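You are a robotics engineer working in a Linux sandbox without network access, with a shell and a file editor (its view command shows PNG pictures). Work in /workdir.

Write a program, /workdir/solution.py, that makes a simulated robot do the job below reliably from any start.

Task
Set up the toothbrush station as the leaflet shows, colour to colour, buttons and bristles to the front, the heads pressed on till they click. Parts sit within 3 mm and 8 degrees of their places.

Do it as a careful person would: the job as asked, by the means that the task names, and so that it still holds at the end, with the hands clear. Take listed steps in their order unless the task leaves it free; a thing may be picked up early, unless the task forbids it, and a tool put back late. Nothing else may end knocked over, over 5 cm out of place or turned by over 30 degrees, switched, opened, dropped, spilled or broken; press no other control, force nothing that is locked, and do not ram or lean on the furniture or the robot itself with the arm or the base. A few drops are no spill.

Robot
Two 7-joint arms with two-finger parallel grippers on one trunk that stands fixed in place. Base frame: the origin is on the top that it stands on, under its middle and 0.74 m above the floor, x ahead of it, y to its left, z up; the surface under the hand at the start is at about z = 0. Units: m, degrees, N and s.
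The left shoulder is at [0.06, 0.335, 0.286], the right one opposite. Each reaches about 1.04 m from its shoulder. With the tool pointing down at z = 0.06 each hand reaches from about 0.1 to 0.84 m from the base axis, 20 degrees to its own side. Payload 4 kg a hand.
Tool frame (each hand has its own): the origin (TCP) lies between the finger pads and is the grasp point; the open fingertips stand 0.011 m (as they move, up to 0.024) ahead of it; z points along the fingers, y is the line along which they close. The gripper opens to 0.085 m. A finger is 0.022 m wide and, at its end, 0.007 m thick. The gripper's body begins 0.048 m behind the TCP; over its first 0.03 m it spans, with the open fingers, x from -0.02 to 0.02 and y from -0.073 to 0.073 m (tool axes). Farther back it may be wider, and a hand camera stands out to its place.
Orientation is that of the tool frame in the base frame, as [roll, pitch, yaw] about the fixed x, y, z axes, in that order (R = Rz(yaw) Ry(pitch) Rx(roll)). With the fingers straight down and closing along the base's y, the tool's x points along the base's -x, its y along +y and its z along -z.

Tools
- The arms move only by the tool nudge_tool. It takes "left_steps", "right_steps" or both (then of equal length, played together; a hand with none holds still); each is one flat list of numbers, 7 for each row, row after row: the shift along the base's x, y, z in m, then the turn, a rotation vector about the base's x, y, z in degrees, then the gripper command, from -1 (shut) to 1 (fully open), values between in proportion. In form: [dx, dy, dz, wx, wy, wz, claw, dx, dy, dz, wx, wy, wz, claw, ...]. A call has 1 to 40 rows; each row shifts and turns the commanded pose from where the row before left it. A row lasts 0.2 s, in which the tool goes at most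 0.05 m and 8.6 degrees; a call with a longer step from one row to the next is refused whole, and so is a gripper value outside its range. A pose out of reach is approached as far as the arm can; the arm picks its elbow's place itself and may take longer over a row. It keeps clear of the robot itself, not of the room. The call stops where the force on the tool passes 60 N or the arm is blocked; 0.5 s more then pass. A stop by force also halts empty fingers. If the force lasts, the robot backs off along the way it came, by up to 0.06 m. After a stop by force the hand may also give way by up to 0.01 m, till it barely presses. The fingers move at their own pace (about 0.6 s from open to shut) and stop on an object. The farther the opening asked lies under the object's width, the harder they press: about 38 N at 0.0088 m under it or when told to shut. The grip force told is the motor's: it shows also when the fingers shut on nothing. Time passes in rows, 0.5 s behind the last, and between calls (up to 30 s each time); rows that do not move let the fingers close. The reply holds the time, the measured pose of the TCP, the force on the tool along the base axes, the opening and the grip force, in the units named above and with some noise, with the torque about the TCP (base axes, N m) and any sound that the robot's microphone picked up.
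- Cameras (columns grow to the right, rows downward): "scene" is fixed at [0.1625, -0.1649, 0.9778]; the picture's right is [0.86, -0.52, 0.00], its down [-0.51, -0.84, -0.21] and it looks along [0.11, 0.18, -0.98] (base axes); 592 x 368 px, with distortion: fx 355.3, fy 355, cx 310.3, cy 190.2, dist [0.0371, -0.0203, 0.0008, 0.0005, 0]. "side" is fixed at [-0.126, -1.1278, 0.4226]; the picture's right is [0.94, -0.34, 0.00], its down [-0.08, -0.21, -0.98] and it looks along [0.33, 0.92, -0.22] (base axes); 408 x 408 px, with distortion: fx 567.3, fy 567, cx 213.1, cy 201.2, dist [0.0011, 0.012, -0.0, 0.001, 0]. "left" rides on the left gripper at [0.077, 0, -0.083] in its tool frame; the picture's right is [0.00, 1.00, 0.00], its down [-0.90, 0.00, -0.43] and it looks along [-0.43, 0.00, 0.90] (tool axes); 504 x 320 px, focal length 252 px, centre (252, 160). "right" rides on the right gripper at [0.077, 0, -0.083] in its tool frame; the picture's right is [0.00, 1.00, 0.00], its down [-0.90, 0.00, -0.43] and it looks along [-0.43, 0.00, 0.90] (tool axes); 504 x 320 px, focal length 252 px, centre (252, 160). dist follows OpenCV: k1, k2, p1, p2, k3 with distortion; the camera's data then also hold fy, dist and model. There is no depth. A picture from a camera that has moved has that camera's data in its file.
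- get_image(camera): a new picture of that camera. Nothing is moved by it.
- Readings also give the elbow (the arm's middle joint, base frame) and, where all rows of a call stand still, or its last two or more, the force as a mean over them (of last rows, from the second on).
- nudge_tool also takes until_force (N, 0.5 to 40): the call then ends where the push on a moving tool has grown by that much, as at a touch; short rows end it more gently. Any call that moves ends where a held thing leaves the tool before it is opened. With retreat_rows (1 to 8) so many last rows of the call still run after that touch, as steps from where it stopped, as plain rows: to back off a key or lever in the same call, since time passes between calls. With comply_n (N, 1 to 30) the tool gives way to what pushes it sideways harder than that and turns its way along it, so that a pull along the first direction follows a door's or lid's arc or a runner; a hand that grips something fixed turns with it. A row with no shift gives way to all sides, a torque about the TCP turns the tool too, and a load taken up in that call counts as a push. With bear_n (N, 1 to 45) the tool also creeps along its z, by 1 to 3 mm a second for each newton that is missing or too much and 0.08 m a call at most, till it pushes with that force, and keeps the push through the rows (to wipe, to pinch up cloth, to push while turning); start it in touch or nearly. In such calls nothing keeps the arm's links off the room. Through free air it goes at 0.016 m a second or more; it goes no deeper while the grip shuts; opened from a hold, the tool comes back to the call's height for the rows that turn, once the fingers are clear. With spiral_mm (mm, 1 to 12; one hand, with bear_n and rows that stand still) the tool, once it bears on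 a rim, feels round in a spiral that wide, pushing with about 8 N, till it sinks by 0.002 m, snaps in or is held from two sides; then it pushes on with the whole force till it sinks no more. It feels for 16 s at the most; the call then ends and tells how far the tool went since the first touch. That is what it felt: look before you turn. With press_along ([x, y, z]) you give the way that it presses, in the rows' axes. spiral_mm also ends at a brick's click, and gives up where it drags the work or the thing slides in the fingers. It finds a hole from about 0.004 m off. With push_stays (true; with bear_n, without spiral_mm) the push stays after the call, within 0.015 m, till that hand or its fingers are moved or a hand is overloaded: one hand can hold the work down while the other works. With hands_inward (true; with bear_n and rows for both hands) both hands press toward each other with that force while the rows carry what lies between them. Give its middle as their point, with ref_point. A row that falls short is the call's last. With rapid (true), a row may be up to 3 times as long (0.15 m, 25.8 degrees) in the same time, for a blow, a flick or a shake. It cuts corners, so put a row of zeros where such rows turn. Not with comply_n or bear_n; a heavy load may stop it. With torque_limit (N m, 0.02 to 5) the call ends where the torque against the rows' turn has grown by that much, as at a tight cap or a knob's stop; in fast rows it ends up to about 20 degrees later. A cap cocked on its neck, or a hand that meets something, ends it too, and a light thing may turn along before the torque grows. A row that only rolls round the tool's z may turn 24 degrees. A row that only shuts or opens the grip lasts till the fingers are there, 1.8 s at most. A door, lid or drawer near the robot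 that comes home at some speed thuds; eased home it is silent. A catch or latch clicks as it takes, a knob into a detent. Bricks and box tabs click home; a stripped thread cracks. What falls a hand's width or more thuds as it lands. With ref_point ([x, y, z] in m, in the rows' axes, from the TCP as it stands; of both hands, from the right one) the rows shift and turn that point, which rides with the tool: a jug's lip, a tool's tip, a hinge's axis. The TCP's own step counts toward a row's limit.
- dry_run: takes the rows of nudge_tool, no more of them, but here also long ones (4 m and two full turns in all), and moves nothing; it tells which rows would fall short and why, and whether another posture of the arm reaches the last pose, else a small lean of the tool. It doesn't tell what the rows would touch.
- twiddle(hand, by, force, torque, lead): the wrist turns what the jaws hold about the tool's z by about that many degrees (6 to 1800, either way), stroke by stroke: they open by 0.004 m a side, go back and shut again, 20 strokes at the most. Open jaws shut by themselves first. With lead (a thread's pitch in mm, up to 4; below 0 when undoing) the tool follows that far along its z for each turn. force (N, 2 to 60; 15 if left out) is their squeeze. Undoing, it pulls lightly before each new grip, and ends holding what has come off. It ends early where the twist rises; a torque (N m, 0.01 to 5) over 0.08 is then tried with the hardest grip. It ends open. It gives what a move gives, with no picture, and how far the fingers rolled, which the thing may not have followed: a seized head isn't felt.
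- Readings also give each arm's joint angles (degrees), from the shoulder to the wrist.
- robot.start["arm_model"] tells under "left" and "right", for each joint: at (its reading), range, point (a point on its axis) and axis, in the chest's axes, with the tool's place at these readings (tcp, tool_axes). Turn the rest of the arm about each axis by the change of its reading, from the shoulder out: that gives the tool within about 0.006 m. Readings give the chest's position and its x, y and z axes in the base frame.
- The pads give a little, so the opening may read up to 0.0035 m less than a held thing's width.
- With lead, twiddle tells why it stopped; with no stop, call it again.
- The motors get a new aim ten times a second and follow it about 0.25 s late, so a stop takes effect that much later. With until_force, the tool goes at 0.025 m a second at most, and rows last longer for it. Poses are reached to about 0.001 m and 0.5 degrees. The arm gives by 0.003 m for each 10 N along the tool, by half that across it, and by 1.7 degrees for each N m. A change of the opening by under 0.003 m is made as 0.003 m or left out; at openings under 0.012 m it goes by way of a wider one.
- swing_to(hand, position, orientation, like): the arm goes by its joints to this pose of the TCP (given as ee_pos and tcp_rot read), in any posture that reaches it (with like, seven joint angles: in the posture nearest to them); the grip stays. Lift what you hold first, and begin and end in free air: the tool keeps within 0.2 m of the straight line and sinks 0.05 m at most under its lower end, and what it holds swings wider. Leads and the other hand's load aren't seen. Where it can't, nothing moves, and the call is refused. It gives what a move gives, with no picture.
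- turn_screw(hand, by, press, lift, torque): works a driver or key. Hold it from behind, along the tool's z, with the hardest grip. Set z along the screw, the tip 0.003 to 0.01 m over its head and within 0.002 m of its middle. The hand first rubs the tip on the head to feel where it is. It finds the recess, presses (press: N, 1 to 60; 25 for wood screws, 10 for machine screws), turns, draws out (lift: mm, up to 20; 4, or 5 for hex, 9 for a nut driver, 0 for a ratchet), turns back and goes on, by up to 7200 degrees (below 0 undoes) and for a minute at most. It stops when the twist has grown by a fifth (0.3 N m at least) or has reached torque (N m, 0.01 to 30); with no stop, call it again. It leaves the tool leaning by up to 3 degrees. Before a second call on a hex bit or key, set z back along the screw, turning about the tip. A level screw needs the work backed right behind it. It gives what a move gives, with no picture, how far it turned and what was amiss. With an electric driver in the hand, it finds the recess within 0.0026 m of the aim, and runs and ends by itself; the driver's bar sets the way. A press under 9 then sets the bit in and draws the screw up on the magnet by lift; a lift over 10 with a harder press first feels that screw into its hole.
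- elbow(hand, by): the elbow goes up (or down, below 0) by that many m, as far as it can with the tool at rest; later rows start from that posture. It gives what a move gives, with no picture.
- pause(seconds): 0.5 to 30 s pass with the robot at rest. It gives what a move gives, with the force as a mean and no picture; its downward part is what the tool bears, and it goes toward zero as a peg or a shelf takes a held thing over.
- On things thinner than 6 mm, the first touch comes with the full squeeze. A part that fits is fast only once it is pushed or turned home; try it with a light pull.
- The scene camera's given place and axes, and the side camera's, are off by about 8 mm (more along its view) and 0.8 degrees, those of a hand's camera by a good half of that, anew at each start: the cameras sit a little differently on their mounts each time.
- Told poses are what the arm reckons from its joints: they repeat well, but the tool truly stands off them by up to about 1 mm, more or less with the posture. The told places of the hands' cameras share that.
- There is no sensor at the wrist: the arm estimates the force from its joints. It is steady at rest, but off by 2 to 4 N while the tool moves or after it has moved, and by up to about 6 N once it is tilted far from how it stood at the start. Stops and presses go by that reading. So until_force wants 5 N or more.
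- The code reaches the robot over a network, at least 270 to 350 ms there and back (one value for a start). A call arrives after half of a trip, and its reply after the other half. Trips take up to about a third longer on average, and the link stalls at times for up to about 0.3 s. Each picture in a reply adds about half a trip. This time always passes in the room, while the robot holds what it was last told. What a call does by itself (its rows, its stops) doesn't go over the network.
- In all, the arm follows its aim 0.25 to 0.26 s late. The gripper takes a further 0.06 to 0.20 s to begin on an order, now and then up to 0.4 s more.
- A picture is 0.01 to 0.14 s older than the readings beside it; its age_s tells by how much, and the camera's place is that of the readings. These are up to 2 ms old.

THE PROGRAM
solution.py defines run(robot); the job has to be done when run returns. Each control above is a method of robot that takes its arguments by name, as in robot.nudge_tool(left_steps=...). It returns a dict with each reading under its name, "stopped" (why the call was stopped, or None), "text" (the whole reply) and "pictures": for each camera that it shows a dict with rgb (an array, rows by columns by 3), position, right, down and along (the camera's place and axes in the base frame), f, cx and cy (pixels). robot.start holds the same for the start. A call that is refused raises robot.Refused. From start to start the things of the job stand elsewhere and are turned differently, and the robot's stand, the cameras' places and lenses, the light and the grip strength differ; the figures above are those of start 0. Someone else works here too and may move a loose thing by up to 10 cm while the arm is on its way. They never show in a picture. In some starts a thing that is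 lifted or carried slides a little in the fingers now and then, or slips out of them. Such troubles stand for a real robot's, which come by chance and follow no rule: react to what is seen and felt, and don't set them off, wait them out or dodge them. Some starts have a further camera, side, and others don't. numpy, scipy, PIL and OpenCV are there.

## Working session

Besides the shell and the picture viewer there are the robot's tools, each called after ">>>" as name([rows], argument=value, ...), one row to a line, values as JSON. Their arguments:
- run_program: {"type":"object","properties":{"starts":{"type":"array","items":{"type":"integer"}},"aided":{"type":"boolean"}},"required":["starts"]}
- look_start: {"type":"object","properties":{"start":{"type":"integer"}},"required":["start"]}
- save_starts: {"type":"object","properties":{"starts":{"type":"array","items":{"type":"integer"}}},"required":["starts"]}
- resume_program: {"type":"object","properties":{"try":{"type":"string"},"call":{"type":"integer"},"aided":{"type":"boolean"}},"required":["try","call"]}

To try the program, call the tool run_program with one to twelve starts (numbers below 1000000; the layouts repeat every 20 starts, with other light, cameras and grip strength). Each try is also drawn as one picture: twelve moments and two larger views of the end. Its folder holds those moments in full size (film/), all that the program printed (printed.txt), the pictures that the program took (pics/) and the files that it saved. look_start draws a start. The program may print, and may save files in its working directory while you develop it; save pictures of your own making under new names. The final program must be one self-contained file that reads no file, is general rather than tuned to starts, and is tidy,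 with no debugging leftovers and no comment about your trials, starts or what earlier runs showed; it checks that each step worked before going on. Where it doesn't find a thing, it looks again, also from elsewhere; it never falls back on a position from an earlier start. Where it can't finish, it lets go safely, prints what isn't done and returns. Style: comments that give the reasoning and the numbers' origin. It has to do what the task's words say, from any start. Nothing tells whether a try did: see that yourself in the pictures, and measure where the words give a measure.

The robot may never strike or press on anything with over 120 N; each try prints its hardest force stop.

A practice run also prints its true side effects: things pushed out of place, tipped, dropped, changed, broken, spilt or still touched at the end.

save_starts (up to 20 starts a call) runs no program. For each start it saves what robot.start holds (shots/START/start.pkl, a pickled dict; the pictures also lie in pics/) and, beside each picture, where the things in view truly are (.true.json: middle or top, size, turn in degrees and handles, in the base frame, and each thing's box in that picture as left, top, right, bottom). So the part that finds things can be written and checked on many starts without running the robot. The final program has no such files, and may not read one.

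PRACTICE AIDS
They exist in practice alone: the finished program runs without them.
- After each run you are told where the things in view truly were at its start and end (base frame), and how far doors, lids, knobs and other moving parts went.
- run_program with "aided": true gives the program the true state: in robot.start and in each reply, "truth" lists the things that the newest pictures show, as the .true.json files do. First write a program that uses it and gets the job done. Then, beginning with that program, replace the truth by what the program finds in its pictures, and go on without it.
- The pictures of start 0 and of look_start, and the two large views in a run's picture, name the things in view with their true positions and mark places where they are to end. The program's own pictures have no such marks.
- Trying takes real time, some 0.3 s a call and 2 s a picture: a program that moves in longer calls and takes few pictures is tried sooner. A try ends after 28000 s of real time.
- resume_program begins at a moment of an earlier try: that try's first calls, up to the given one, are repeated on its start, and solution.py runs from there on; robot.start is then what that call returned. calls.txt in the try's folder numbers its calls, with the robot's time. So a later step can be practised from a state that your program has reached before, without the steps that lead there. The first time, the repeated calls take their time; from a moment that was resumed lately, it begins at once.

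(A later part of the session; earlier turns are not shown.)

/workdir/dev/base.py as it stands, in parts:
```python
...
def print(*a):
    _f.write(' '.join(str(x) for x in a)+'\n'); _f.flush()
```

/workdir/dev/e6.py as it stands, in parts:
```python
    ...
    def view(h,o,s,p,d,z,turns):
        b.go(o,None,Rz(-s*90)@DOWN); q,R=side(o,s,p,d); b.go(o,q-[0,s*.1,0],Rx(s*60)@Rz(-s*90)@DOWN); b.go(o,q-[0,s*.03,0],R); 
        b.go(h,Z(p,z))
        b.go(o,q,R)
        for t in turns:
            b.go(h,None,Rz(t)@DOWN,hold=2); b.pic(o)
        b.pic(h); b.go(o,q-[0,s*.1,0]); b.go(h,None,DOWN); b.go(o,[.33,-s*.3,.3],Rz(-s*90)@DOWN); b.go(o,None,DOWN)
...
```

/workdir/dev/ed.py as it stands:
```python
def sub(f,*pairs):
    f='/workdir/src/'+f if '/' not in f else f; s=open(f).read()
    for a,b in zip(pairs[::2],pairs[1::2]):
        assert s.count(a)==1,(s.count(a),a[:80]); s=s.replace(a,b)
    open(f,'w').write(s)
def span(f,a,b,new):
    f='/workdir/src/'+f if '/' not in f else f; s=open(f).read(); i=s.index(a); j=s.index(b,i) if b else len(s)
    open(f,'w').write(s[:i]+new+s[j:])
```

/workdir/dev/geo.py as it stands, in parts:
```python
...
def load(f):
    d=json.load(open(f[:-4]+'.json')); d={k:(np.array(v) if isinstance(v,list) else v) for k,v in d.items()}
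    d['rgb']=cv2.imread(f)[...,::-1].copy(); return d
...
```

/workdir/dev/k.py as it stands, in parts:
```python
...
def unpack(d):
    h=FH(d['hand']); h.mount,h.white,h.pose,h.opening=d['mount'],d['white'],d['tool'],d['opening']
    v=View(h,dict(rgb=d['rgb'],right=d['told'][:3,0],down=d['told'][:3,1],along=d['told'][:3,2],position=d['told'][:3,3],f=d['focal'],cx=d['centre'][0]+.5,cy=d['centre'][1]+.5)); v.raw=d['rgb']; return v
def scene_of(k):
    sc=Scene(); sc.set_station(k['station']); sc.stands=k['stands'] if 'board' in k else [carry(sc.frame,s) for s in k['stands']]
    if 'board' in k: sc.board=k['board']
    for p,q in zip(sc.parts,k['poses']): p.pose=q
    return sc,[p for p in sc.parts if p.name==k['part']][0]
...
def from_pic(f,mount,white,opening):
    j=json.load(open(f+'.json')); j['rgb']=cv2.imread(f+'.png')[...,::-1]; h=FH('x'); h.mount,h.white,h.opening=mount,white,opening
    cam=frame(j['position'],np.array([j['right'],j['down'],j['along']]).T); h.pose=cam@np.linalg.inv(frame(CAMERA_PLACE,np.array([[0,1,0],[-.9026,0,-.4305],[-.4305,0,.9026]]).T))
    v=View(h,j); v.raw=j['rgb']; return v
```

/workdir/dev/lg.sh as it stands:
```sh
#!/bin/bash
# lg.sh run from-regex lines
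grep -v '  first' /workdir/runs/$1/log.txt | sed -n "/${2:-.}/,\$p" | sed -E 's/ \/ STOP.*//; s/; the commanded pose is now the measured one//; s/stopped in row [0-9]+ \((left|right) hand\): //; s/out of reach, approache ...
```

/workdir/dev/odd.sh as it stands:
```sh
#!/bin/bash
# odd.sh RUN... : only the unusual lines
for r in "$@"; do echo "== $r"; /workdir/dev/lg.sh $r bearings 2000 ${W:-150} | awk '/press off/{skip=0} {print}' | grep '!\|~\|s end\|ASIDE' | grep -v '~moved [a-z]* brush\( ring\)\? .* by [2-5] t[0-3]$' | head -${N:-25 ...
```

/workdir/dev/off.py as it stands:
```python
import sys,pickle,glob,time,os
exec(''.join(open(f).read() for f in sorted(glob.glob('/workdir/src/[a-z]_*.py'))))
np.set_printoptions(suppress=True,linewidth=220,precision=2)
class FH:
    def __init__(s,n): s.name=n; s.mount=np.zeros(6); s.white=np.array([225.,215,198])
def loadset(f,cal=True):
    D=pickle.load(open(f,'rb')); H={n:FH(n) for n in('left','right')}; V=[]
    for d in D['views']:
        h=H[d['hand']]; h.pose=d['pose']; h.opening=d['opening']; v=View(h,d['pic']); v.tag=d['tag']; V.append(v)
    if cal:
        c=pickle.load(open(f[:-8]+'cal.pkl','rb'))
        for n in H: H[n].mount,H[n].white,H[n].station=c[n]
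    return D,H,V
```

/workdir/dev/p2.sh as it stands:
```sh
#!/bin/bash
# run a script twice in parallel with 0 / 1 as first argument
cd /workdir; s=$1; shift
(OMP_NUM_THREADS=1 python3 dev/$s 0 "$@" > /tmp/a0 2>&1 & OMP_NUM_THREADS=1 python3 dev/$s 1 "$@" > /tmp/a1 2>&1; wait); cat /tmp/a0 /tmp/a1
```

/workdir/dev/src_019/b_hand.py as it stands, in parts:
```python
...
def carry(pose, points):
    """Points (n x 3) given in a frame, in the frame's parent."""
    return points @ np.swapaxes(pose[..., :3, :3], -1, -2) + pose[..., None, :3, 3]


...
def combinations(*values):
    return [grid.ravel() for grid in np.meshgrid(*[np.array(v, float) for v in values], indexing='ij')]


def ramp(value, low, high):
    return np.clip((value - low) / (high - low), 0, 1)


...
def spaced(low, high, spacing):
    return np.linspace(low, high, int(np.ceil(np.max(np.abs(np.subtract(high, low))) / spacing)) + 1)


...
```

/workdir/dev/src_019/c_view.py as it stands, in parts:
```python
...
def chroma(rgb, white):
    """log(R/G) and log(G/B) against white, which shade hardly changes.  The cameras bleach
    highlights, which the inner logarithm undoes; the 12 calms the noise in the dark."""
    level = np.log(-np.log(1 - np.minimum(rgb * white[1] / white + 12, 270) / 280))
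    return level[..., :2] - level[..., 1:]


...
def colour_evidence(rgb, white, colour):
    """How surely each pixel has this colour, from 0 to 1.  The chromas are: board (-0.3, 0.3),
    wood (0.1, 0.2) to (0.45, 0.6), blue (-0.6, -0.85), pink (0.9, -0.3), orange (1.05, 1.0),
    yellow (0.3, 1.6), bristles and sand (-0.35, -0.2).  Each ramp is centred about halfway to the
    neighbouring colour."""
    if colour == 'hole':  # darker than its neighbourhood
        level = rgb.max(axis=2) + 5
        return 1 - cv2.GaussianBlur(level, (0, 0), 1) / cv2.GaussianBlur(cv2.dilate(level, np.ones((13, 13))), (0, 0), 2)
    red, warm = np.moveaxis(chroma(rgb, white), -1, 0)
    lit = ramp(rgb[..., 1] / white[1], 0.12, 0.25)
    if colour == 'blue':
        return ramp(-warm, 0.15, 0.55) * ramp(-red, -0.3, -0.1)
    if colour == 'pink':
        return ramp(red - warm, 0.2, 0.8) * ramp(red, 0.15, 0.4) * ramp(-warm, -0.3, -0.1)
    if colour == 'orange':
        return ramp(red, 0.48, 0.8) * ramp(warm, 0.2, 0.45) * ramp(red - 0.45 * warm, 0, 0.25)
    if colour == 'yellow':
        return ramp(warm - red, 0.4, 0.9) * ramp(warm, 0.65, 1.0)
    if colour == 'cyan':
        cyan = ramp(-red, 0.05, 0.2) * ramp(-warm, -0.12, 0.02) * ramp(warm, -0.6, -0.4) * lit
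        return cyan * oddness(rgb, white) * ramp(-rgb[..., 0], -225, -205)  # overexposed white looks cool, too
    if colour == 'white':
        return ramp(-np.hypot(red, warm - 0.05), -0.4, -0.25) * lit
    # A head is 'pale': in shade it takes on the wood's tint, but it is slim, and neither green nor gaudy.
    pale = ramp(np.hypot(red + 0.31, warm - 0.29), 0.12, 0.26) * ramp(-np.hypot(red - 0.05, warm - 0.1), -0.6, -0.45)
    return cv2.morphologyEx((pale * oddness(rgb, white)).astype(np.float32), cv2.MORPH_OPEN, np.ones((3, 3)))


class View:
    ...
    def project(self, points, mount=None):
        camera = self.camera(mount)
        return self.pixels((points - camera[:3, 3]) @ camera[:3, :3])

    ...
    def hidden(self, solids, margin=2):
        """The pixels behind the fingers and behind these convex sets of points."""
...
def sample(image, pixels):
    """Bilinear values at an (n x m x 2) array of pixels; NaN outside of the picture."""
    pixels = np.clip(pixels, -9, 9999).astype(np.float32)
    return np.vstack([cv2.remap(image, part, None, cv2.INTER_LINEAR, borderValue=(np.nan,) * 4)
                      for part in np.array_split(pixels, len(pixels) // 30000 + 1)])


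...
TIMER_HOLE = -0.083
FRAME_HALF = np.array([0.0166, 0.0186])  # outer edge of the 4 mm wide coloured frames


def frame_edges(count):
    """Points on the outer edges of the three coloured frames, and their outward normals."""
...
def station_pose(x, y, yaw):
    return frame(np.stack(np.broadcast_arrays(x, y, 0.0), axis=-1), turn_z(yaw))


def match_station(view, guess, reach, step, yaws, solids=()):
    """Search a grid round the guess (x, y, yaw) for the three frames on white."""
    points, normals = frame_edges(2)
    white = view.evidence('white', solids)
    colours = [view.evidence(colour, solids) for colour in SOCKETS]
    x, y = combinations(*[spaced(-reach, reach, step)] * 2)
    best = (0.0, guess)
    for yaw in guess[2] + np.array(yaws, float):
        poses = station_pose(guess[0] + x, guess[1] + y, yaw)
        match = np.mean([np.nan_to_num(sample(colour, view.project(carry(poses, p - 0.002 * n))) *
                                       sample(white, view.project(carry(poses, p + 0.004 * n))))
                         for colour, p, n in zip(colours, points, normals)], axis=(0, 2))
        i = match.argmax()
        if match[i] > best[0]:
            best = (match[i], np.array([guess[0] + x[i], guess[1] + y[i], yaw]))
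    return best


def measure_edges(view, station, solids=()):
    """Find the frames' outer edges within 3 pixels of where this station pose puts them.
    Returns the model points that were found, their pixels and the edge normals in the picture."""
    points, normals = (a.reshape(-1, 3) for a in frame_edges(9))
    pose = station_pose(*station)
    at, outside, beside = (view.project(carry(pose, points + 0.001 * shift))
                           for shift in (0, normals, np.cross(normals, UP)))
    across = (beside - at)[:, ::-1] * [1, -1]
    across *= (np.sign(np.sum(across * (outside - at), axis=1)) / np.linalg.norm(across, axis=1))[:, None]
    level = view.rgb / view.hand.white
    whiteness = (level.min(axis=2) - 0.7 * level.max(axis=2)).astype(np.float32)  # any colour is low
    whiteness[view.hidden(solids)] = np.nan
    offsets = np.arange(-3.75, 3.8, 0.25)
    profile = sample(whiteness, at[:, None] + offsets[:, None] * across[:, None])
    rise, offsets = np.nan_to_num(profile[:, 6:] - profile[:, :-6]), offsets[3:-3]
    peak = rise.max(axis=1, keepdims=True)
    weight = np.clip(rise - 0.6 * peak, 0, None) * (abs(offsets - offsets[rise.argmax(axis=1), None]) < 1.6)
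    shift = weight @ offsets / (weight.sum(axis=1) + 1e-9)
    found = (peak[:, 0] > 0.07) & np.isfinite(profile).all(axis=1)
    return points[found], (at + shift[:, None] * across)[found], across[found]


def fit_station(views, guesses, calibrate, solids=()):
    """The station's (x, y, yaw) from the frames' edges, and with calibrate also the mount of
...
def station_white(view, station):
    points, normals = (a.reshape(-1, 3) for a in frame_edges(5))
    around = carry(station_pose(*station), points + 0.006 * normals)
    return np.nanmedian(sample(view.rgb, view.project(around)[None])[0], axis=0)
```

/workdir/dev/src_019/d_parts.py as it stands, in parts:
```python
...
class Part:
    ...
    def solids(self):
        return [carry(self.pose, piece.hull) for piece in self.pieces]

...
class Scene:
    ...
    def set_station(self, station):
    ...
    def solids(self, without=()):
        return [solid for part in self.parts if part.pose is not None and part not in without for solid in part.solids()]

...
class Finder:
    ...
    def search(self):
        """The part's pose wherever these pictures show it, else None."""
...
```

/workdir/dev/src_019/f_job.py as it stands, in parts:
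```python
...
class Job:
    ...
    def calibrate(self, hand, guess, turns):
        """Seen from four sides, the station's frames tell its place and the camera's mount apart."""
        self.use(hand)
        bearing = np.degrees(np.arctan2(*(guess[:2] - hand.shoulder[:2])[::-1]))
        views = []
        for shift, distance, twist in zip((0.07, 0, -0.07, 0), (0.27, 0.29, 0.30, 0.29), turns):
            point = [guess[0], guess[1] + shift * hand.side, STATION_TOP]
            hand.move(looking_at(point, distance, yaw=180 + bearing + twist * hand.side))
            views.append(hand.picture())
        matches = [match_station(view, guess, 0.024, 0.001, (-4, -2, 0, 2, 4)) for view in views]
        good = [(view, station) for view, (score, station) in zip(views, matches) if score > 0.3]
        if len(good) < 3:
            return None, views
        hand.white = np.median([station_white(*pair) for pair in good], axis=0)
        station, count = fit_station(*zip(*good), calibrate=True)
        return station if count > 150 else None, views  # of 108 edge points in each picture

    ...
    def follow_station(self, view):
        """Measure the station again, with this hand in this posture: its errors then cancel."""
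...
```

>>> run_program(starts=[42,50,47,59,46,51], aided=true)

```text
start 42: the program ran to its end; ended at 685 s after 272 calls; force stops 0; side effects: none; picture: runs/019_start42/film.png
truly, at the start (base frame, m): blue brush handle middle [0.37, 0.19, 0.084], turned -90.0 degrees; blue brush ring middle [0.147, 0.225, 0.005], turned 173.0 degrees; orange brush handle middle [0.37, 0.32, 0.084], turned -90.0 degrees; orange brush ring middle [0.147, 0.15, 0.005], turned -23.0 degrees; pink brush handle middle [0.37, 0.255, 0.084], turned -90.0 degrees; pink brush ring middle [0.222, 0.084, 0.014], turned 47.0 degrees; sand timer middle [0.126, -0.131, 0.012], turned 89.0 degrees; sonic brush head middle [0.362, -0.135, 0.044], turned -90.0 degrees; sonic brush head middle [0.362, -0.195, 0.044], turned -90.0 degrees; sonic brush head middle [0.362, -0.255, 0.044], turned -90.0 degrees; toothbrush leaflet middle [0.576, 0.059, 0.133], turned -88.0 degrees; toothbrush station middle [0.3, 0.03, 0.021], turned -90.0 degrees; green work board middle [0.31, 0.03, 0.012], turned -90.0 degrees
truly, at the end (base frame, m): blue brush handle middle [0.3, 0.098, 0.092], turned -90.0 degrees; blue brush ring middle [0.3, 0.099, 0.147], turned 178.0 degrees; orange brush handle middle [0.3, 0.046, 0.092], turned -90.0 degrees; orange brush ring middle [0.3, 0.047, 0.147], turned -18.0 degrees; pink brush handle middle [0.3, -0.006, 0.092], turned -90.0 degrees; pink brush ring middle [0.3, -0.006, 0.147], turned 39.0 degrees; sand timer middle [0.3, -0.054, 0.055], turned 69.0 degrees; sonic brush head middle [0.297, -0.006, 0.187], turned -89.0 degrees; sonic brush head middle [0.298, 0.046, 0.187], turned -91.0 degrees; sonic brush head middle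 [0.298, 0.098, 0.187], turned -90.0 degrees
The station is set up.

start 50: the program ran to its end; ended at 146 s after 75 calls; force stops 0; side effects: none; picture: runs/019_start50/film.png
truly, at the start (base frame, m): blue brush handle middle [0.37, 0.24, 0.084], turned -90.0 degrees; blue brush ring middle [0.156, 0.217, 0.005], turned 86.0 degrees; orange brush handle middle [0.37, 0.37, 0.084], turned -90.0 degrees; orange brush ring middle [0.162, 0.291, 0.009], turned -87.0 degrees; pink brush handle middle [0.37, 0.305, 0.084], turned -90.0 degrees; pink brush ring middle [0.157, 0.39, 0.005], turned -62.0 degrees; sand timer middle [0.244, -0.301, 0.012], turned 1.0 degrees; sonic brush head middle [0.362, -0.085, 0.044], turned -90.0 degrees; sonic brush head middle [0.362, -0.145, 0.044], turned -90.0 degrees; sonic brush head middle [0.362, -0.205, 0.044], turned -90.0 degrees; toothbrush leaflet middle [0.579, -0.021, 0.133], turned -89.0 degrees; toothbrush station middle [0.3, 0.08, 0.021], turned -90.0 degrees; green work board middle [0.31, 0.08, 0.012], turned -90.0 degrees
truly, at the end (base frame, m): blue brush handle middle [0.37, 0.24, 0.084], turned -90.0 degrees; blue brush ring middle [0.156, 0.217, 0.005], turned 86.0 degrees; orange brush handle middle [0.37, 0.37, 0.084], turned -90.0 degrees; orange brush ring middle [0.162, 0.291, 0.009], turned -87.0 degrees; pink brush handle middle [0.37, 0.305, 0.084], turned -90.0 degrees; pink brush ring middle [0.157, 0.39, 0.005], turned -62.0 degrees; sand timer middle [0.244, -0.301, 0.012], turned 1.0 degrees; sonic brush head middle [0.362, -0.085, 0.044], turned -90.0 degrees; sonic brush head middle [0.362, -0.145, 0.044], turned -90.0 degrees; sonic brush head middle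 [0.362, -0.205, 0.044], turned -90.0 degrees; toothbrush station middle [0.3, 0.08, 0.021], turned -90.0 degrees
Not done: the station was not found

start 47: the program ran to its end; ended at 819 s after 324 calls; force stops 0; side effects: none; picture: runs/019_start47/film.png
truly, at the start (base frame, m): blue brush handle middle [0.42, 0.14, 0.084], turned -90.0 degrees; blue brush ring middle [0.303, 0.226, 0.014], turned 28.0 degrees; orange brush handle middle [0.42, 0.27, 0.084], turned -90.0 degrees; orange brush ring middle [0.281, 0.316, 0.01], turned 116.0 degrees; pink brush handle middle [0.42, 0.205, 0.084], turned -90.0 degrees; pink brush ring middle [0.261, 0.147, 0.014], turned -15.0 degrees; sand timer middle [0.172, -0.194, 0.012], turned 90.0 degrees; sonic brush head middle [0.412, -0.185, 0.044], turned -90.0 degrees; sonic brush head middle [0.412, -0.245, 0.044], turned -90.0 degrees; sonic brush head middle [0.412, -0.305, 0.044], turned -90.0 degrees; toothbrush station middle [0.35, -0.02, 0.021], turned -90.0 degrees; toothbrush leaflet middle [0.636, -0.022, 0.133], turned -89.0 degrees; green work board middle [0.36, -0.02, 0.012], turned -90.0 degrees
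truly, at the end (base frame, m): blue brush handle middle [0.35, 0.048, 0.092], turned -90.0 degrees; blue brush ring middle [0.351, 0.048, 0.147], turned 34.0 degrees; orange brush handle middle [0.35, -0.004, 0.092], turned -89.0 degrees; orange brush ring middle [0.35, -0.004, 0.147], turned 63.0 degrees; pink brush handle middle [0.35, -0.056, 0.092], turned -90.0 degrees; pink brush ring middle [0.351, -0.055, 0.147], turned -23.0 degrees; sand timer middle [0.35, -0.104, 0.055], turned 93.0 degrees; sonic brush head middle [0.347, -0.056, 0.187], turned -90.0 degrees; sonic brush head middle [0.347, -0.004, 0.187], turned -90.0 degrees; sonic brush head middle [0.347, 0.048, 0.187], turned -91.0 degrees
pink ring: it is no longer where it was
The station is set up.

start 59: the program ran to its end; ended at 864 s after 357 calls; force stops 0; side effects: none; picture: runs/019_start59/film.png
truly, at the start (base frame, m): blue brush handle middle [0.42, 0.14, 0.084], turned -90.0 degrees; blue brush ring middle [0.275, 0.364, 0.005], turned 93.0 degrees; orange brush handle middle [0.42, 0.27, 0.084], turned -90.0 degrees; orange brush ring middle [0.195, 0.119, 0.005], turned -50.0 degrees; pink brush handle middle [0.42, 0.205, 0.084], turned -90.0 degrees; pink brush ring middle [0.206, 0.048, 0.009], turned 96.0 degrees; sand timer middle [0.195, -0.142, 0.038], turned -174.0 degrees; sonic brush head middle [0.412, -0.185, 0.044], turned -90.0 degrees; sonic brush head middle [0.412, -0.245, 0.044], turned -90.0 degrees; sonic brush head middle [0.412, -0.305, 0.044], turned -90.0 degrees; toothbrush station middle [0.35, -0.02, 0.021], turned -90.0 degrees; green work board middle [0.36, -0.02, 0.012], turned -90.0 degrees; toothbrush leaflet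 middle [0.638, 0.072, 0.133], turned -88.0 degrees
truly, at the end (base frame, m): blue brush handle middle [0.35, 0.048, 0.092], turned -91.0 degrees; blue brush ring middle [0.351, 0.049, 0.147], turned 97.0 degrees; orange brush handle middle [0.35, -0.004, 0.092], turned -90.0 degrees; orange brush ring middle [0.349, -0.004, 0.147], turned -18.0 degrees; pink brush handle middle [0.35, -0.055, 0.092], turned -90.0 degrees; pink brush ring middle [0.35, -0.055, 0.147], turned -165.0 degrees; sand timer middle [0.351, -0.105, 0.055], turned 151.0 degrees; sonic brush head middle [0.347, -0.056, 0.187], turned -88.0 degrees; sonic brush head middle [0.347, -0.004, 0.187], turned -90.0 degrees; sonic brush head middle [0.347, 0.048, 0.187], turned -90.0 degrees
pink ring: the fingers closed on nothing
orange ring: it slipped out of the fingers
The station is set up.

start 46: the program ran to its end; ended at 1503 s after 671 calls; force stops 0; side effects: none; picture: runs/019_start46/film.png
truly, at the start (base frame, m): blue brush handle middle [0.37, 0.04, 0.084], turned -90.0 degrees; blue brush ring middle [0.173, 0.272, 0.005], turned 132.0 degrees; orange brush handle middle [0.37, 0.17, 0.084], turned -90.0 degrees; orange brush ring middle [0.173, 0.123, 0.014], turned 112.0 degrees; pink brush handle middle [0.37, 0.105, 0.084], turned -90.0 degrees; pink brush ring middle [0.2, -0.023, 0.014], turned -53.0 degrees; sand timer middle [0.132, -0.272, 0.012], turned 90.0 degrees; sonic brush head middle [0.362, -0.285, 0.044], turned -90.0 degrees; sonic brush head middle [0.362, -0.345, 0.044], turned -90.0 degrees; sonic brush head middle [0.362, -0.405, 0.044], turned -90.0 degrees; toothbrush leaflet middle [0.568, -0.187, 0.133], turned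 -91.0 degrees; toothbrush station middle [0.3, -0.12, 0.021], turned -90.0 degrees; green work board middle [0.31, -0.12, 0.012], turned -90.0 degrees
truly, at the end (base frame, m): blue brush handle middle [0.3, -0.051, 0.092], turned -90.0 degrees; blue brush ring middle [0.301, -0.051, 0.147], turned 156.0 degrees; orange brush handle middle [0.3, -0.104, 0.092], turned -91.0 degrees; orange brush ring middle [0.3, -0.103, 0.147], turned 110.0 degrees; pink brush handle middle [0.3, -0.155, 0.092], turned -90.0 degrees; pink brush ring middle [0.301, -0.155, 0.147], turned -66.0 degrees; sand timer middle [-0.059, -0.263, 0.012], turned -146.0 degrees; sonic brush head middle [0.297, -0.155, 0.187], turned -89.0 degrees; sonic brush head middle [0.297, -0.104, 0.187], turned -89.0 degrees; sonic brush head middle [0.297, -0.052, 0.187], turned -90.0 degrees; toothbrush leaflet middle [0.568, -0.187, 0.133], turned -91.0 degrees; toothbrush station middle [0.3, -0.12, 0.021], turned -90.0 degrees; green work board middle [0.31, -0.12, 0.012], turned -90.0 degrees
head for the pink handle: it slipped out of the fingers
sand timer: it slipped out of the fingers
sand timer: it was not to be seen
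sand timer: it was not to be seen
CRASH

start 51: the program ran to its end; ended at 809 s after 342 calls; force stops 0; side effects: none; picture: runs/019_start51/film.png
truly, at the start (base frame, m): blue brush handle middle [0.37, 0.19, 0.084], turned -90.0 degrees; blue brush ring middle [0.145, 0.319, 0.005], turned -129.0 degrees; orange brush handle middle [0.37, 0.32, 0.084], turned -90.0 degrees; orange brush ring middle [0.215, -0.076, 0.014], turned -55.0 degrees; pink brush handle middle [0.37, 0.255, 0.084], turned -90.0 degrees; pink brush ring middle [0.16, 0.086, 0.005], turned -87.0 degrees; sand timer middle [0.124, -0.056, 0.012], turned -90.0 degrees; sonic brush head middle [0.362, -0.135, 0.044], turned -90.0 degrees; sonic brush head middle [0.362, -0.195, 0.044], turned -90.0 degrees; sonic brush head middle [0.362, -0.255, 0.044], turned -90.0 degrees; toothbrush leaflet middle [0.581, -0.01, 0.133], turned -90.0 degrees; toothbrush station middle [0.3, 0.03, 0.021], turned -90.0 degrees; green work board middle [0.31, 0.03, 0.012], turned -90.0 degrees
truly, at the end (base frame, m): blue brush handle middle [0.3, 0.098, 0.092], turned -90.0 degrees; blue brush ring middle [0.3, 0.097, 0.147], turned -119.0 degrees; orange brush handle middle [0.3, 0.046, 0.092], turned -90.0 degrees; orange brush ring middle [0.3, 0.046, 0.147], turned -57.0 degrees; pink brush handle middle [0.3, -0.006, 0.092], turned -89.0 degrees; pink brush ring middle [0.3, -0.006, 0.147], turned -167.0 degrees; sand timer middle [0.301, -0.053, 0.055], turned -170.0 degrees; sonic brush head middle [0.298, -0.006, 0.187], turned -89.0 degrees; sonic brush head middle [0.298, 0.046, 0.187], turned -90.0 degrees; sonic brush head middle [0.297, 0.098, 0.187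], turned -90.0 degrees
pink ring: the fingers closed on nothing
head for the orange handle: it slipped out of the fingers
head for the blue handle: it slipped out of the fingers
The station is set up.
```

```bash
cd /workdir; dev/odd.sh 019_start{42,47,59,51}; N=34 dev/odd.sh 019_start46; cat runs/019_start50/log.txt | cut -c1-200 | head
```

```text
== 019_start42
54|152s ! nudge_tool it sank and bears again, or is held from two sides
272|685s end pics 62 elbows 13 max elbow y-wall -0.155 real 634s cpu 97
== 019_start47
121|322s   ~moved pink brush ring [306 126 14] by 50 t0
122|322s   ~moved pink brush ring [326 117 14] by 22 t0
122|322s ! SETBACK it is no longer where it was
248|618s ! search HEAD blue [415 -305 44] t0 y4 err[-0.7 0.2 -0.0] Tt0 y-90.0
274|682s plan l hold0 ASIDE [300 155 21] t90 lean 20>20 yaw 178 cost 0.3 stop 0
324|818s end pics 74 elbows 22 max elbow y-wall -0.147 real 731s cpu 112
== 019_start59
58|158s ! changed sand timer [144 -145 34] t128 err[-50.7 -3.2 -4.3] Tt0 y-174.0 was None
83|218s ! changed sand timer [141 -157 30] t126 err[-54.2 -14.6 -7.5] Tt0 y-174.0 was [144 -145 34]
123|318s   ~moved pink brush ring [197 43 9] by 10 t90
123|318s ! nudge_tool the held thing left the tool
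124|319s ! SETBACK the fingers closed on nothing
132|333s plan r hold0 ASIDE [350 155 18] t90 lean 4>4 yaw 163 cost 0.1 stop 0
149|372s plan r hold0 ASIDE [325 230 13] t180 lean 41>50 yaw 163 cost 1.4 stop 8
196|492s ! nudge_tool the held thing left the tool
196|492s ! move failed right [0.20 0.12 0.09 0.26 0.25 166.50] [0.35 -0.00 0.21 0.08 0.29 165.22] [58 38 -23 98 19 47 -103]
197|493s ! SETBACK it slipped out of the fingers
206|509s ! search orange ring [188 121 4] t0 err[-0.1 0.4 -0.5] Tt0 y-21.0
262|640s   ~moved pink brush ring [353 -54 148] by 4 t179
263|642s   ~moved pink brush ring [349 -55 147] by 3 t179
271|657s ! changed sand timer [86 -136 25] t68 err[-108.6 5.5 -12.7] Tt0 y-174.0 was [141 -157 30]
293|723s ! changed sand timer [72 -42 23] t72 err[-122.9 100.0 -15.5] Tt0 y-174.0 was [86 -136 25]
325|791s ! search sand timer [196 -142 38] t0 err[1.3 0.3 -0.0] Tt0 y-174.0
357|864s end pics 82 elbows 13 max elbow y-wall -0.235 real 789s cpu 129
== 019_start51
126|308s   ~moved pink brush ring [159 95 5] by 9 t0
127|309s ! SETBACK the fingers closed on nothing
225|538s ! nudge_tool heard: thud / the held thing left the tool
225|538s ! move failed right [0.35 -0.08 0.26 -0.20 -0.11 181.60] [0.30 0.05 0.26 -0.00 0.20 180.41] [62 13 26 103 -6 66 -32]
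226|540s ! SETBACK it slipped out of the fingers
233|552s ! search HEAD orange [352 -112 44] t0 y3 err[-2.3 0.4 -0.0] Tt1 y-88.0
264|626s ! nudge_tool heard: thud / the held thing left the tool
264|626s ! move failed right [0.37 -0.20 0.25 0.10 -0.30 179.90] [0.30 0.10 0.26 0.00 -0.30 180.41] [84 15 75 111 -16 66 -3]
265|628s ! SETBACK it slipped out of the fingers
271|638s ! search HEAD blue [367 -227 44] t0 y-2 err[-2.1 0.1 0.0] Tt0 y-91.0
297|697s plan r hold1 ASIDE [274 -170 21] t90 lean 9>9 yaw 180 cost 0.7 stop 0
342|809s end pics 78 elbows 8 max elbow y-wall -0.191 real 739s cpu 120
== 019_start46
196|490s ! nudge_tool heard: thud / the held thing left the tool
196|490s ! move failed right [0.34 -0.23 0.26 -0.00 -0.40 179.70] [0.30 -0.16 0.26 0.00 -0.20 180.37] [-119 -4 -132 114 -3 63 -12]
197|491s ! SETBACK it slipped out of the fingers
204|504s ! search HEAD pink [353 -256 44] t0 y-2 err[-0.2 -1.9 0.0] Tt0 y-92.0
251|615s ! changed sand timer [186 -290 28] t118 err[53.6 -17.9 15.9] Tt90 y90.0 was [131 -274 17]
257|628s ! search HEAD blue [366 -407 44] t0 y7 err[0.5 -2.0 -0.0] Tt0 y-90.0
298|748s plan r hold1 ASIDE [251 -321 21] t90 lean 35>35 yaw 179 cost 1.5 stop 0
315|794s plan r hold0 ASIDE [275 129 47] t0 lean 42>50 yaw 304 cost 1.4 stop 0
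322|817s ! nudge_tool the held thing left the tool
322|817s ! move failed right [0.15 -0.07 0.11 -14.06 4.35 308.21] [0.29 0.12 0.10 35.34 35.42 315.06] [84 25 17 122 -8 49 66]
323|818s ! SETBACK it slipped out of the fingers
412|1000s ! move failed left [0.23 0.31 0.23 -0.14 3.64 234.94] [0.21 0.34 0.23 0.00 0.00 280.00] [-122 15 -134 130 11 64 -74]
459|1083s ! search sand timer None
459|1083s ! SETBACK it was not to be seen
545|1260s ! nudge_tool the left upper arm leant on something, up to 54 N / the arm was blocked (upper arm on something outside)
545|1260s ! move failed left [0.26 0.21 0.22 2.76 11.59 99.44] [0.29 0.22 0.22 0.00 15.00 100.00] [-35 23 -81 118 17 70 26]
595|1349s ! search sand timer None
595|1349s ! SETBACK it was not to be seen
671|1503s !! CRASH Traceback (most recent call last):
         ~~~~^^^^^^^^^^^^^^^
    ~~~~~~~~~~~~^^^^^^
           ~~~~~~~~~~~^^^^^^
                       ~~~~~~~~~~~^^^^^^^^^^^^^^^^^^^^^^
       ~~~^^^^^^^^^^^^^^^^^^^^^^^^^^^^^^^^^^^^^^^^^^^^^^^^
           ~~~~~~~~~~~^^^^^^^^^^^^
    ~~~~~~~~^^^^^^
    ~~~~~~~~~^^
                           ~~~~~~~~~^^^^^^^
    ~~~~~~~~~~^^^^^^^^^^^^^^^
    ~~~~~~~~~^^^^^^^^^^^^^^^^^^^^^^^^^^^^^^^^^^^^^^^^^^^^^^^^^^^^^^^^^^^^^^^^^^^^^^^^^^^^^^^^^^^^^^^
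                    ~~~~~~~^^^^^^^^^^^^^
671|1503s end pics 162 elbows 33 max elbow y-wall -0.039 real 1213s cpu 173
39|85s ! move failed left [0.30 0.21 0.28 0.03 -16.17 114.46] [0.32 0.28 0.32 0.00 -25.00 180.00] [-110 14 -152 125 21 58 14]
71|137s bearings False None [0.0 0.0 0.0 0.0 0.0 0.0][225 215 198] [-0.0 -0.2 4.7 -1.4 -2.3 -1.9][220 214 194]
71|137s   first pink handle None
71|137s   first orange handle None
71|137s   first blue handle None
71|137s   first pink ring None
71|137s   first orange ring None
71|137s   first blue ring None
71|137s   first HEAD pink handle None
71|137s   first HEAD orange handle None
```

```bash
cd /workdir; cat dev/mont.py; ls runs/019_start50/pics/*.png | tr '\n' ' ' | sed 's#runs/019_start50/pics/##g'
```

```text
import sys,cv2,numpy as np
def mont(files,out,cols=3,scale=1,flip=True):
    ims=[]
    for f in files:
        im=cv2.imread(f)
        if flip and ('left' in f.split('/')[-1] or 'right' in f.split('/')[-1]): im=im[::-1,::-1]
        im=cv2.resize(im,None,fx=scale,fy=scale,interpolation=cv2.INTER_CUBIC)
        cv2.putText(im,f.split('/')[-1][:-4],(3,14),0,.5,(255,255,0),1)
        ims.append(im)
    H=max(i.shape[0] for i in ims);W=max(i.shape[1] for i in ims)
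    rows=(len(ims)+cols-1)//cols
    M=np.zeros((rows*H,cols*W,3),np.uint8)
    for k,i in enumerate(ims): M[k//cols*H:k//cols*H+i.shape[0],k%cols*W:k%cols*W+i.shape[1]]=i
    cv2.imwrite(out,M)
if __name__=='__main__':
    mont(sys.argv[3:],'/workdir/dev/m.png',int(sys.argv[1]),float(sys.argv[2]))
000_left.png 000_right.png 000_scene.png 000_side.png 008_right.png 010_right.png 014_right.png 018_right.png 020_right.png 023_right.png 028_left.png 031_left.png 036_left.png 039_left.png 041_left.png 045_left.png 052_left.png 057_left.png 061_left.png 064_left.png 066_left.png 069_left.png 077_left.png 080_left.png 083_left.png 086_left.png 088_left.png 091_left.png 
```

```bash
cd /workdir; P=runs/019_start50/pics; python3 dev/mont.py 3 0.8 $P/0{14,18,28,36,39,41,45,61,64}_*.png
```

```text
(no output)
```

View /workdir/dev/m.png

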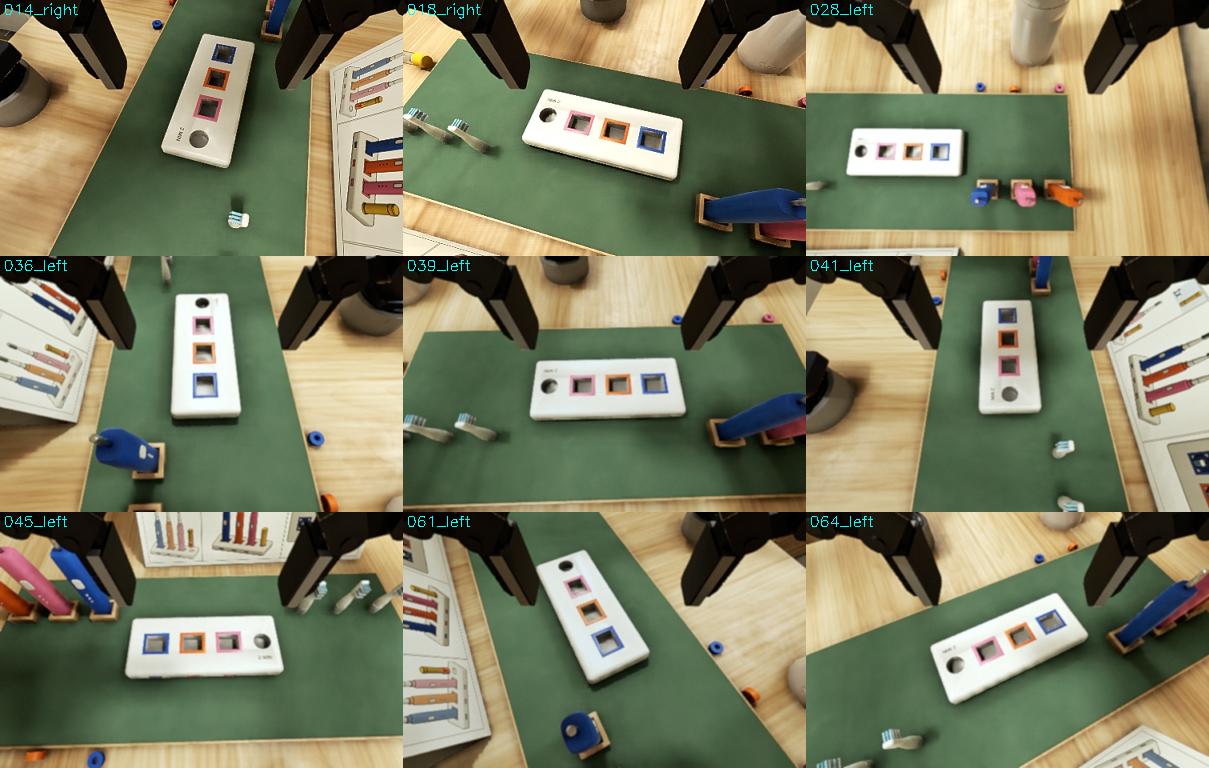

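```bash
cd /workdir; cat > dev/t24.py <<'EOF'
exec(open('/workdir/dev/k.py').read())
S=np.array([.3,.08,0]); P='/workdir/runs/019_start50/pics/'
for n in '014_right 018_right 036_left 039_left 041_left 045_left 061_left 064_left 028_left'.split():
    v=from_pic(P+n,np.zeros(6),np.array([225.,215,198]),.085)
    sc,st=match_station(v,S,.024,.001,(-4,-2,0,2,4)); pts,nr=frame_edges(2); T=station_pose(*st)
    w=station_white(v,st); c=[np.nanmedian(sample(v.rgb,v.project(carry(T[None],p-.002*q)))[0],axis=0) for p,q in zip(pts,nr)]
    print(n,round(sc,2),st.round(3),'white',w.round(0),chroma(w,v.hand.white),[chroma(x,v.hand.white) for x in c])
EOF
python3 dev/t24.py; grep -h bearings runs/01[469]*/log.txt | sed 's/.*\] \[[^]]*\]\(\[[^]]*\]\) \[[^]]*\]\(\[[^]]*\]\)/\1 \2/'
```

```text
014_right 0.94 [0.3  0.08 0.  ] white [187. 177. 149.] [0.02 0.14] [array([-0.24, -0.53]), array([0.96, 0.82]), array([ 0.77, -0.16])]
018_right 0.95 [0.3  0.08 0.  ] white [254. 251. 233.] [-0.14 -0.05] [array([-0.39, -0.75]), array([0.93, 0.68]), array([ 0.74, -0.3 ])]
036_left 0.11 [0.32 0.1  0.  ] white [226. 184. 195.] [ 0.33 -0.28] [array([-0.15, -0.11]), array([ 0.04, -0.24]), array([ 0.08, -0.16])]
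039_left 0.38 [0.3  0.08 0.  ] white [225. 230. 225.] [-0.18 -0.2 ] [array([-0.32, -0.63]), array([0.48, 0.34]), array([ 0.41, -0.32])]
041_left 0.59 [0.3  0.08 0.  ] white [196. 195. 177.] [-0.07  0.03] [array([-0.16, -0.52]), array([0.69, 0.4 ]), array([ 0.57, -0.18])]
045_left 0.29 [0.3  0.08 0.  ] white [236. 241. 234.] [-0.21 -0.25] [array([-0.36, -0.72]), array([0.58, 0.41]), array([ 0.37, -0.35])]
061_left 0.15 [0.3  0.08 0.  ] white [225. 232. 228.] [-0.21 -0.24] [array([-0.26, -0.56]), array([0.33, 0.21]), array([ 0.25, -0.28])]
064_left 0.3 [ 0.3   0.08 -2.  ] white [243. 248. 241.] [-0.25 -0.23] [array([-0.25, -0.7 ]), array([0.62, 0.37]), array([ 0.36, -0.34])]
028_left 0.41 [0.3  0.08 0.  ] white [255. 255. 255.] [-0.23 -0.09] [array([-0.29, -0.63]), array([0.4 , 0.24]), array([ 0.33, -0.39])]
[194 186 171] [209 199 184]
[245 231 210] [199 183 158]
[234 229 223] [253 236 230]
[237 229 217] [213 200 186]
[229 224 217] [245 228 220]
[246 238 225] [214 202 188]
[244 236 227] [254 252 240]
[219 214 201] [229 212 200]
[174 169 155] [224 203 180]
71|137s bearings False None [0.0 0.0 0.0 0.0 0.0 0.0][225 215 198] [-0.0 -0.2 4.7 -1.4 -2.3 -1.9][220 214 194]
[244 237 230] [206 203 190]
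[228 212 189] [209 201 185]
```

```bash
cd /workdir; cat > /tmp/e3.py <<'EOF'
exec(open('/workdir/dev/ed.py').read())
sub('c_view.py',
"""    if colour == 'white':
        return ramp(-np.hypot(red, warm - 0.05), -0.4, -0.25) * lit
""","",
"""FRAME_HALF = np.array([0.0166, 0.0186])  # outer edge of the 4 mm wide coloured frames
""","""FRAME_HALF = np.array([0.0166, 0.0186])  # outer edge of the 4 mm wide coloured frames
FRAME_TINTS = np.array([[-0.35, -0.94], [0.8, 0.6], [0.97, -0.24]])  # the directions of their chromas
""")
span('c_view.py','def match_station','def measure_edges','''def match_station(view, guess, reach, step, yaws, solids=()):
    """Search a grid round the guess (x, y, yaw) for the three frames.  Each is judged against the
    white beside it, so that the camera's colour cast need not be known yet."""
    points, normals = frame_edges(2)
    tints = chroma(view.rgb, view.hand.white)
    white = ramp(-np.linalg.norm(tints, axis=-1), -0.55, -0.4) * ramp(view.rgb[..., 1] / view.hand.white[1], 0.2, 0.4)
    image = np.dstack([tints, white]).astype(np.float32)
    image[view.hidden(solids)] = np.nan
    x, y = combinations(*[spaced(-reach, reach, step)] * 2)
    best = (0.0, guess)
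    for yaw in guess[2] + np.array(yaws, float):
        poses, match = station_pose(guess[0] + x, guess[1] + y, yaw), 0
        for tint, p, n in zip(FRAME_TINTS, points, normals):
            inside, outside = (sample(image, view.project(carry(poses, p + way * n))) for way in (-0.002, 0.004))
            change = (inside - outside)[..., :2]
            along, off = change @ tint, abs(change @ [tint[1], -tint[0]])
            match += np.nan_to_num(ramp(along - off, 0.1, 0.5) * outside[..., 2]).mean(axis=1) / len(FRAME_TINTS)
        i = match.argmax()
        if match[i] > best[0]:
            best = (match[i], np.array([guess[0] + x[i], guess[1] + y[i], yaw]))
    return best


''')
EOF
python3 /tmp/e3.py; cat > dev/t25.py <<'EOF'
exec(open('/workdir/dev/k.py').read())
import re
B=open('/workdir/dev/tr.txt').read().split('--- ')[1:]
def S_of(n): return np.r_[eval(re.search(r'toothbrush station (\[.*?\])',B[n%20])[1])[:2],0]
runs=sorted(glob.glob('/workdir/runs/01[34679]_*'))[int(sys.argv[1])::2]
for r in runs:
    S=S_of(int(r.split('start')[1])); out=[]
    for hand in ('right','left'):
        F=[f[:-4] for f in sorted(glob.glob(f'{r}/pics/*_{hand}.png')) if '/000_' not in f][:6]
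        h=FH(hand); V=[from_pic(f,np.zeros(6),np.array([225.,215,198]),.085) for f in F]
        for v in V: v.hand=h
        ov=[match_station(v,np.array([.3,0,0]),.2,.004,range(-30,31,6)) for v in V[:2]]
        out.append(' '.join(f"{s:.2f}{'' if np.linalg.norm((g-S)[:2])<.02 else 'X'}" for s,g in ov))
        M=[match_station(v,S,.024,.001,(-4,-2,0,2,4)) for v in V[2:]]
        wrong=max(match_station(v,S+[dx,dy,0],.024,.002,(-4,0,4))[0] for v in V[2:] for dx,dy in((.06,0),(0,.052),(0,-.052),(-.1,.1)))
        h.white=np.median([station_white(v,m[1]) for v,m in zip(V[2:],M)],axis=0); st,c=fit_station(V[2:],[m[1] for m in M],True)
        out.append(' '.join(f'{m[0]:.2f}' for m in M)+f' w{wrong:.2f} n{c} e{((st-S)*[1e3,1e3,1]).round(1)} |')
    print(r.split('/')[-1],*out,flush=True)
EOF
dev/p2.sh t25.py
```

```text
013_start0 0.98 0.93 1.00 1.00 0.97 1.00 w0.35 n432 e[-0.5  0.5  0. ] | 0.80 0.81 1.00 1.00 0.91 1.00 w0.27 n432 e[-0.6 -0.1  0. ] |
014_start10 0.50 0.92 1.00 1.00 0.96 1.00 w0.26 n432 e[0.8 1.  0.1] | 0.83 0.96 0.90 0.94 0.89 0.96 w0.26 n430 e[0.1 0.4 0.1] |
014_start8 0.92 0.93 0.97 0.98 0.97 0.96 w0.26 n429 e[ 0.6 -1.1 -0.4] | 0.86 0.92 0.99 1.00 0.99 1.00 w0.29 n432 e[0.6 0.4 0.2] |
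016_start8 0.90 0.93 0.97 0.98 0.97 0.96 w0.27 n430 e[ 0.5 -0.9 -0.1] | 0.87 0.94 1.00 1.00 1.00 1.00 w0.29 n432 e[0.5 0.4 0.1] |
019_start42 0.74 0.88 0.96 0.97 0.82 0.93 w0.27 n423 e[-0.  -0.5 -0.1] | 0.75 0.76 0.82 0.97 0.89 0.97 w0.26 n432 e[ 0.3 -0.9 -0.3] |
019_start47 0.85 0.91 0.99 1.00 0.95 1.00 w0.27 n432 e[-0.1  0.4 -0.1] | 0.93 0.89 1.00 1.00 0.99 1.00 w0.33 n432 e[-0.7 -0.2 -0.1] |
019_start51 0.80 0.80 0.90 0.95 0.93 0.95 w0.25 n432 e[-1.2  0.2 -0. ] | 0.80 0.92 1.00 1.00 1.00 1.00 w0.32 n432 e[-0.8 -0.3  0.1] |
014_start0 0.98 0.95 1.00 1.00 0.93 1.00 w0.32 n432 e[-0.5  0.5  0.3] | 0.80 0.84 0.99 1.00 0.90 1.00 w0.27 n432 e[-0.5 -0.1  0.1] |
014_start3 0.84 0.88 0.99 1.00 0.94 1.00 w0.27 n432 e[ 0.7  0.1 -0. ] | 0.69 0.76 0.93 0.95 0.94 0.95 w0.27 n432 e[ 0.5 -0.4 -0.1] |
016_start3 0.90 0.88 0.99 1.00 0.93 1.00 w0.26 n432 e[0.7 0.2 0.1] | 0.77 0.76 0.93 0.94 0.93 0.96 w0.27 n432 e[ 0.5 -0.6 -0. ] |
017_start62 0.78 0.89 0.92 1.00 0.97 1.00 w0.27 n431 e[ 0.8  0.5 -0.2] | 0.70 0.83 0.94 0.98 0.94 0.98 w0.27 n432 e[ 0.8  0.6 -0.2] |
019_start46 0.87 0.85 0.86 0.92 0.83 0.90 w0.25 n431 e[ 1.6 -1.1  0.1] | 0.30 0.73 0.91 0.96 0.83 0.95 w0.25 n428 e[-0.8 -0.9  0. ] |
019_start50 0.50 0.94 0.99 1.00 0.98 1.00 w0.31 n429 e[ 0.6 -0.7  0.1] | 0.71 0.77 0.80 0.91 0.78 0.93 w0.25 n431 e[ 0.  -0.2  0.2] |
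019_start59 0.80 0.77 0.94 1.00 0.93 1.00 w0.27 n414 e[0.3 0.2 0.2] | 0.78 0.91 0.93 1.00 0.82 1.00 w0.26 n431 e[ 0.7 -0.5 -0.1] |
```

```bash
cd /workdir; sed -i 's/if score > 0.3\]/if score > 0.5]/' src/f_job.py; cat > dev/t26.py <<'EOF'
exec(open('/workdir/dev/k.py').read())
import re
B=open('/workdir/dev/tr.txt').read().split('--- ')[1:]
def S_of(n): return np.r_[eval(re.search(r'toothbrush station (\[.*?\])',B[n%20])[1])[:2],0]
rng=np.random.default_rng(1)
for r in sorted(glob.glob('/workdir/runs/01[69]_*/keep.pkl'))[int(sys.argv[1])::2]:
    S=S_of(int(r.split('start')[1].split('/')[0])); o1=[]; o2=[]
    for k in pickle.load(open(r,'rb')):
        if k['kind']!='load': continue
        v=unpack(k['view']); sc,p=scene_of(k); J=Job.__new__(Job); J.scene=sc
        s=match_station(v,sc.station,.006,.001,(-2,0,2),sc.solids())[0]; J.follow_station(v); o1.append(f"{s:.2f}/{np.linalg.norm((sc.station-S)[:2])*1e3:.1f}")
        sc,p=scene_of(k); J.scene=sc; a=rng.uniform(0,6.3); d=rng.uniform(.005,.1); keep=p.pose
        sc.set_station(sc.station+[d*np.cos(a),d*np.sin(a),rng.uniform(-5,5)]); p.pose=keep
        J.follow_station(v); e=np.linalg.norm((sc.station-S)[:2])*1e3; o2.append(f"{d*1e3:.0f}>{e:.0f}")
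    print(r.split('/')[-2],*o1,'\n     ',*o2,flush=True)
EOF
dev/p2.sh t26.py
```

```text
016_start3 0.88/0.3 0.71/0.5 0.46/0.7 0.46/0.7 0.52/0.7 0.22/0.7 0.53/0.7 0.50/0.7 0.41/0.7 0.17/0.7 0.24/0.7 0.16/0.7 
      95>0 35>0 44>1 77>0 80>0 18>17 30>1 51>1 74>1 20>20 16>16 63>1
019_start42 0.83/1.5 0.75/1.1 0.45/1.1 0.63/1.1 0.55/1.1 0.41/1.1 0.44/1.1 0.49/1.1 0.37/1.1 0.37/1.1 0.23/1.1 0.26/1.1 
      55>2 66>1 30>1 54>0 83>1 23>24 13>12 88>1 6>5 84>85 66>1 19>1
019_start47 0.83/0.8 0.71/0.5 0.46/0.8 0.58/0.8 0.58/0.8 0.58/0.8 0.49/0.8 0.48/0.8 0.44/0.8 0.09/0.8 0.25/0.8 0.28/0.8 
      45>1 69>1 89>1 78>0 11>11 41>40 22>0 30>29 65>0 67>3 65>1 57>1
019_start59 0.83/0.7 0.73/0.9 0.42/0.9 0.41/0.9 0.55/0.9 0.46/0.9 0.40/0.9 0.51/0.9 0.45/0.9 0.20/0.9 0.31/0.9 0.20/0.9 
      28>28 29>1 17>1 68>0 85>1 48>1 24>24 35>1 79>1 62>62 53>2 25>1
016_start8 0.83/0.7 0.75/0.7 0.52/0.8 0.49/0.8 0.57/0.8 0.36/0.8 0.51/0.8 0.56/0.8 0.40/0.8 0.10/0.8 0.30/0.8 0.17/0.8 
      95>1 35>1 44>1 77>1 80>1 18>17 30>30 51>1 74>1 20>20 16>15 63>1
019_start46 0.82/1.0 0.70/0.8 0.46/0.8 0.66/0.8 0.61/0.8 0.47/0.8 0.49/0.8 0.58/0.8 0.49/0.8 0.53/0.8 
      55>1 66>1 30>1 54>1 83>2 23>24 13>12 88>2 6>5 84>2
019_start51 0.83/0.6 0.72/0.3 0.49/0.3 0.62/0.3 0.56/0.3 0.13/0.3 0.46/0.3 0.45/0.3 0.42/0.3 0.33/0.3 0.22/0.3 0.29/0.3 
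      66>1 19>0 45>1 69>1 89>1 78>78 11>11 41>40 22>1 30>30 65>1 67>2
```

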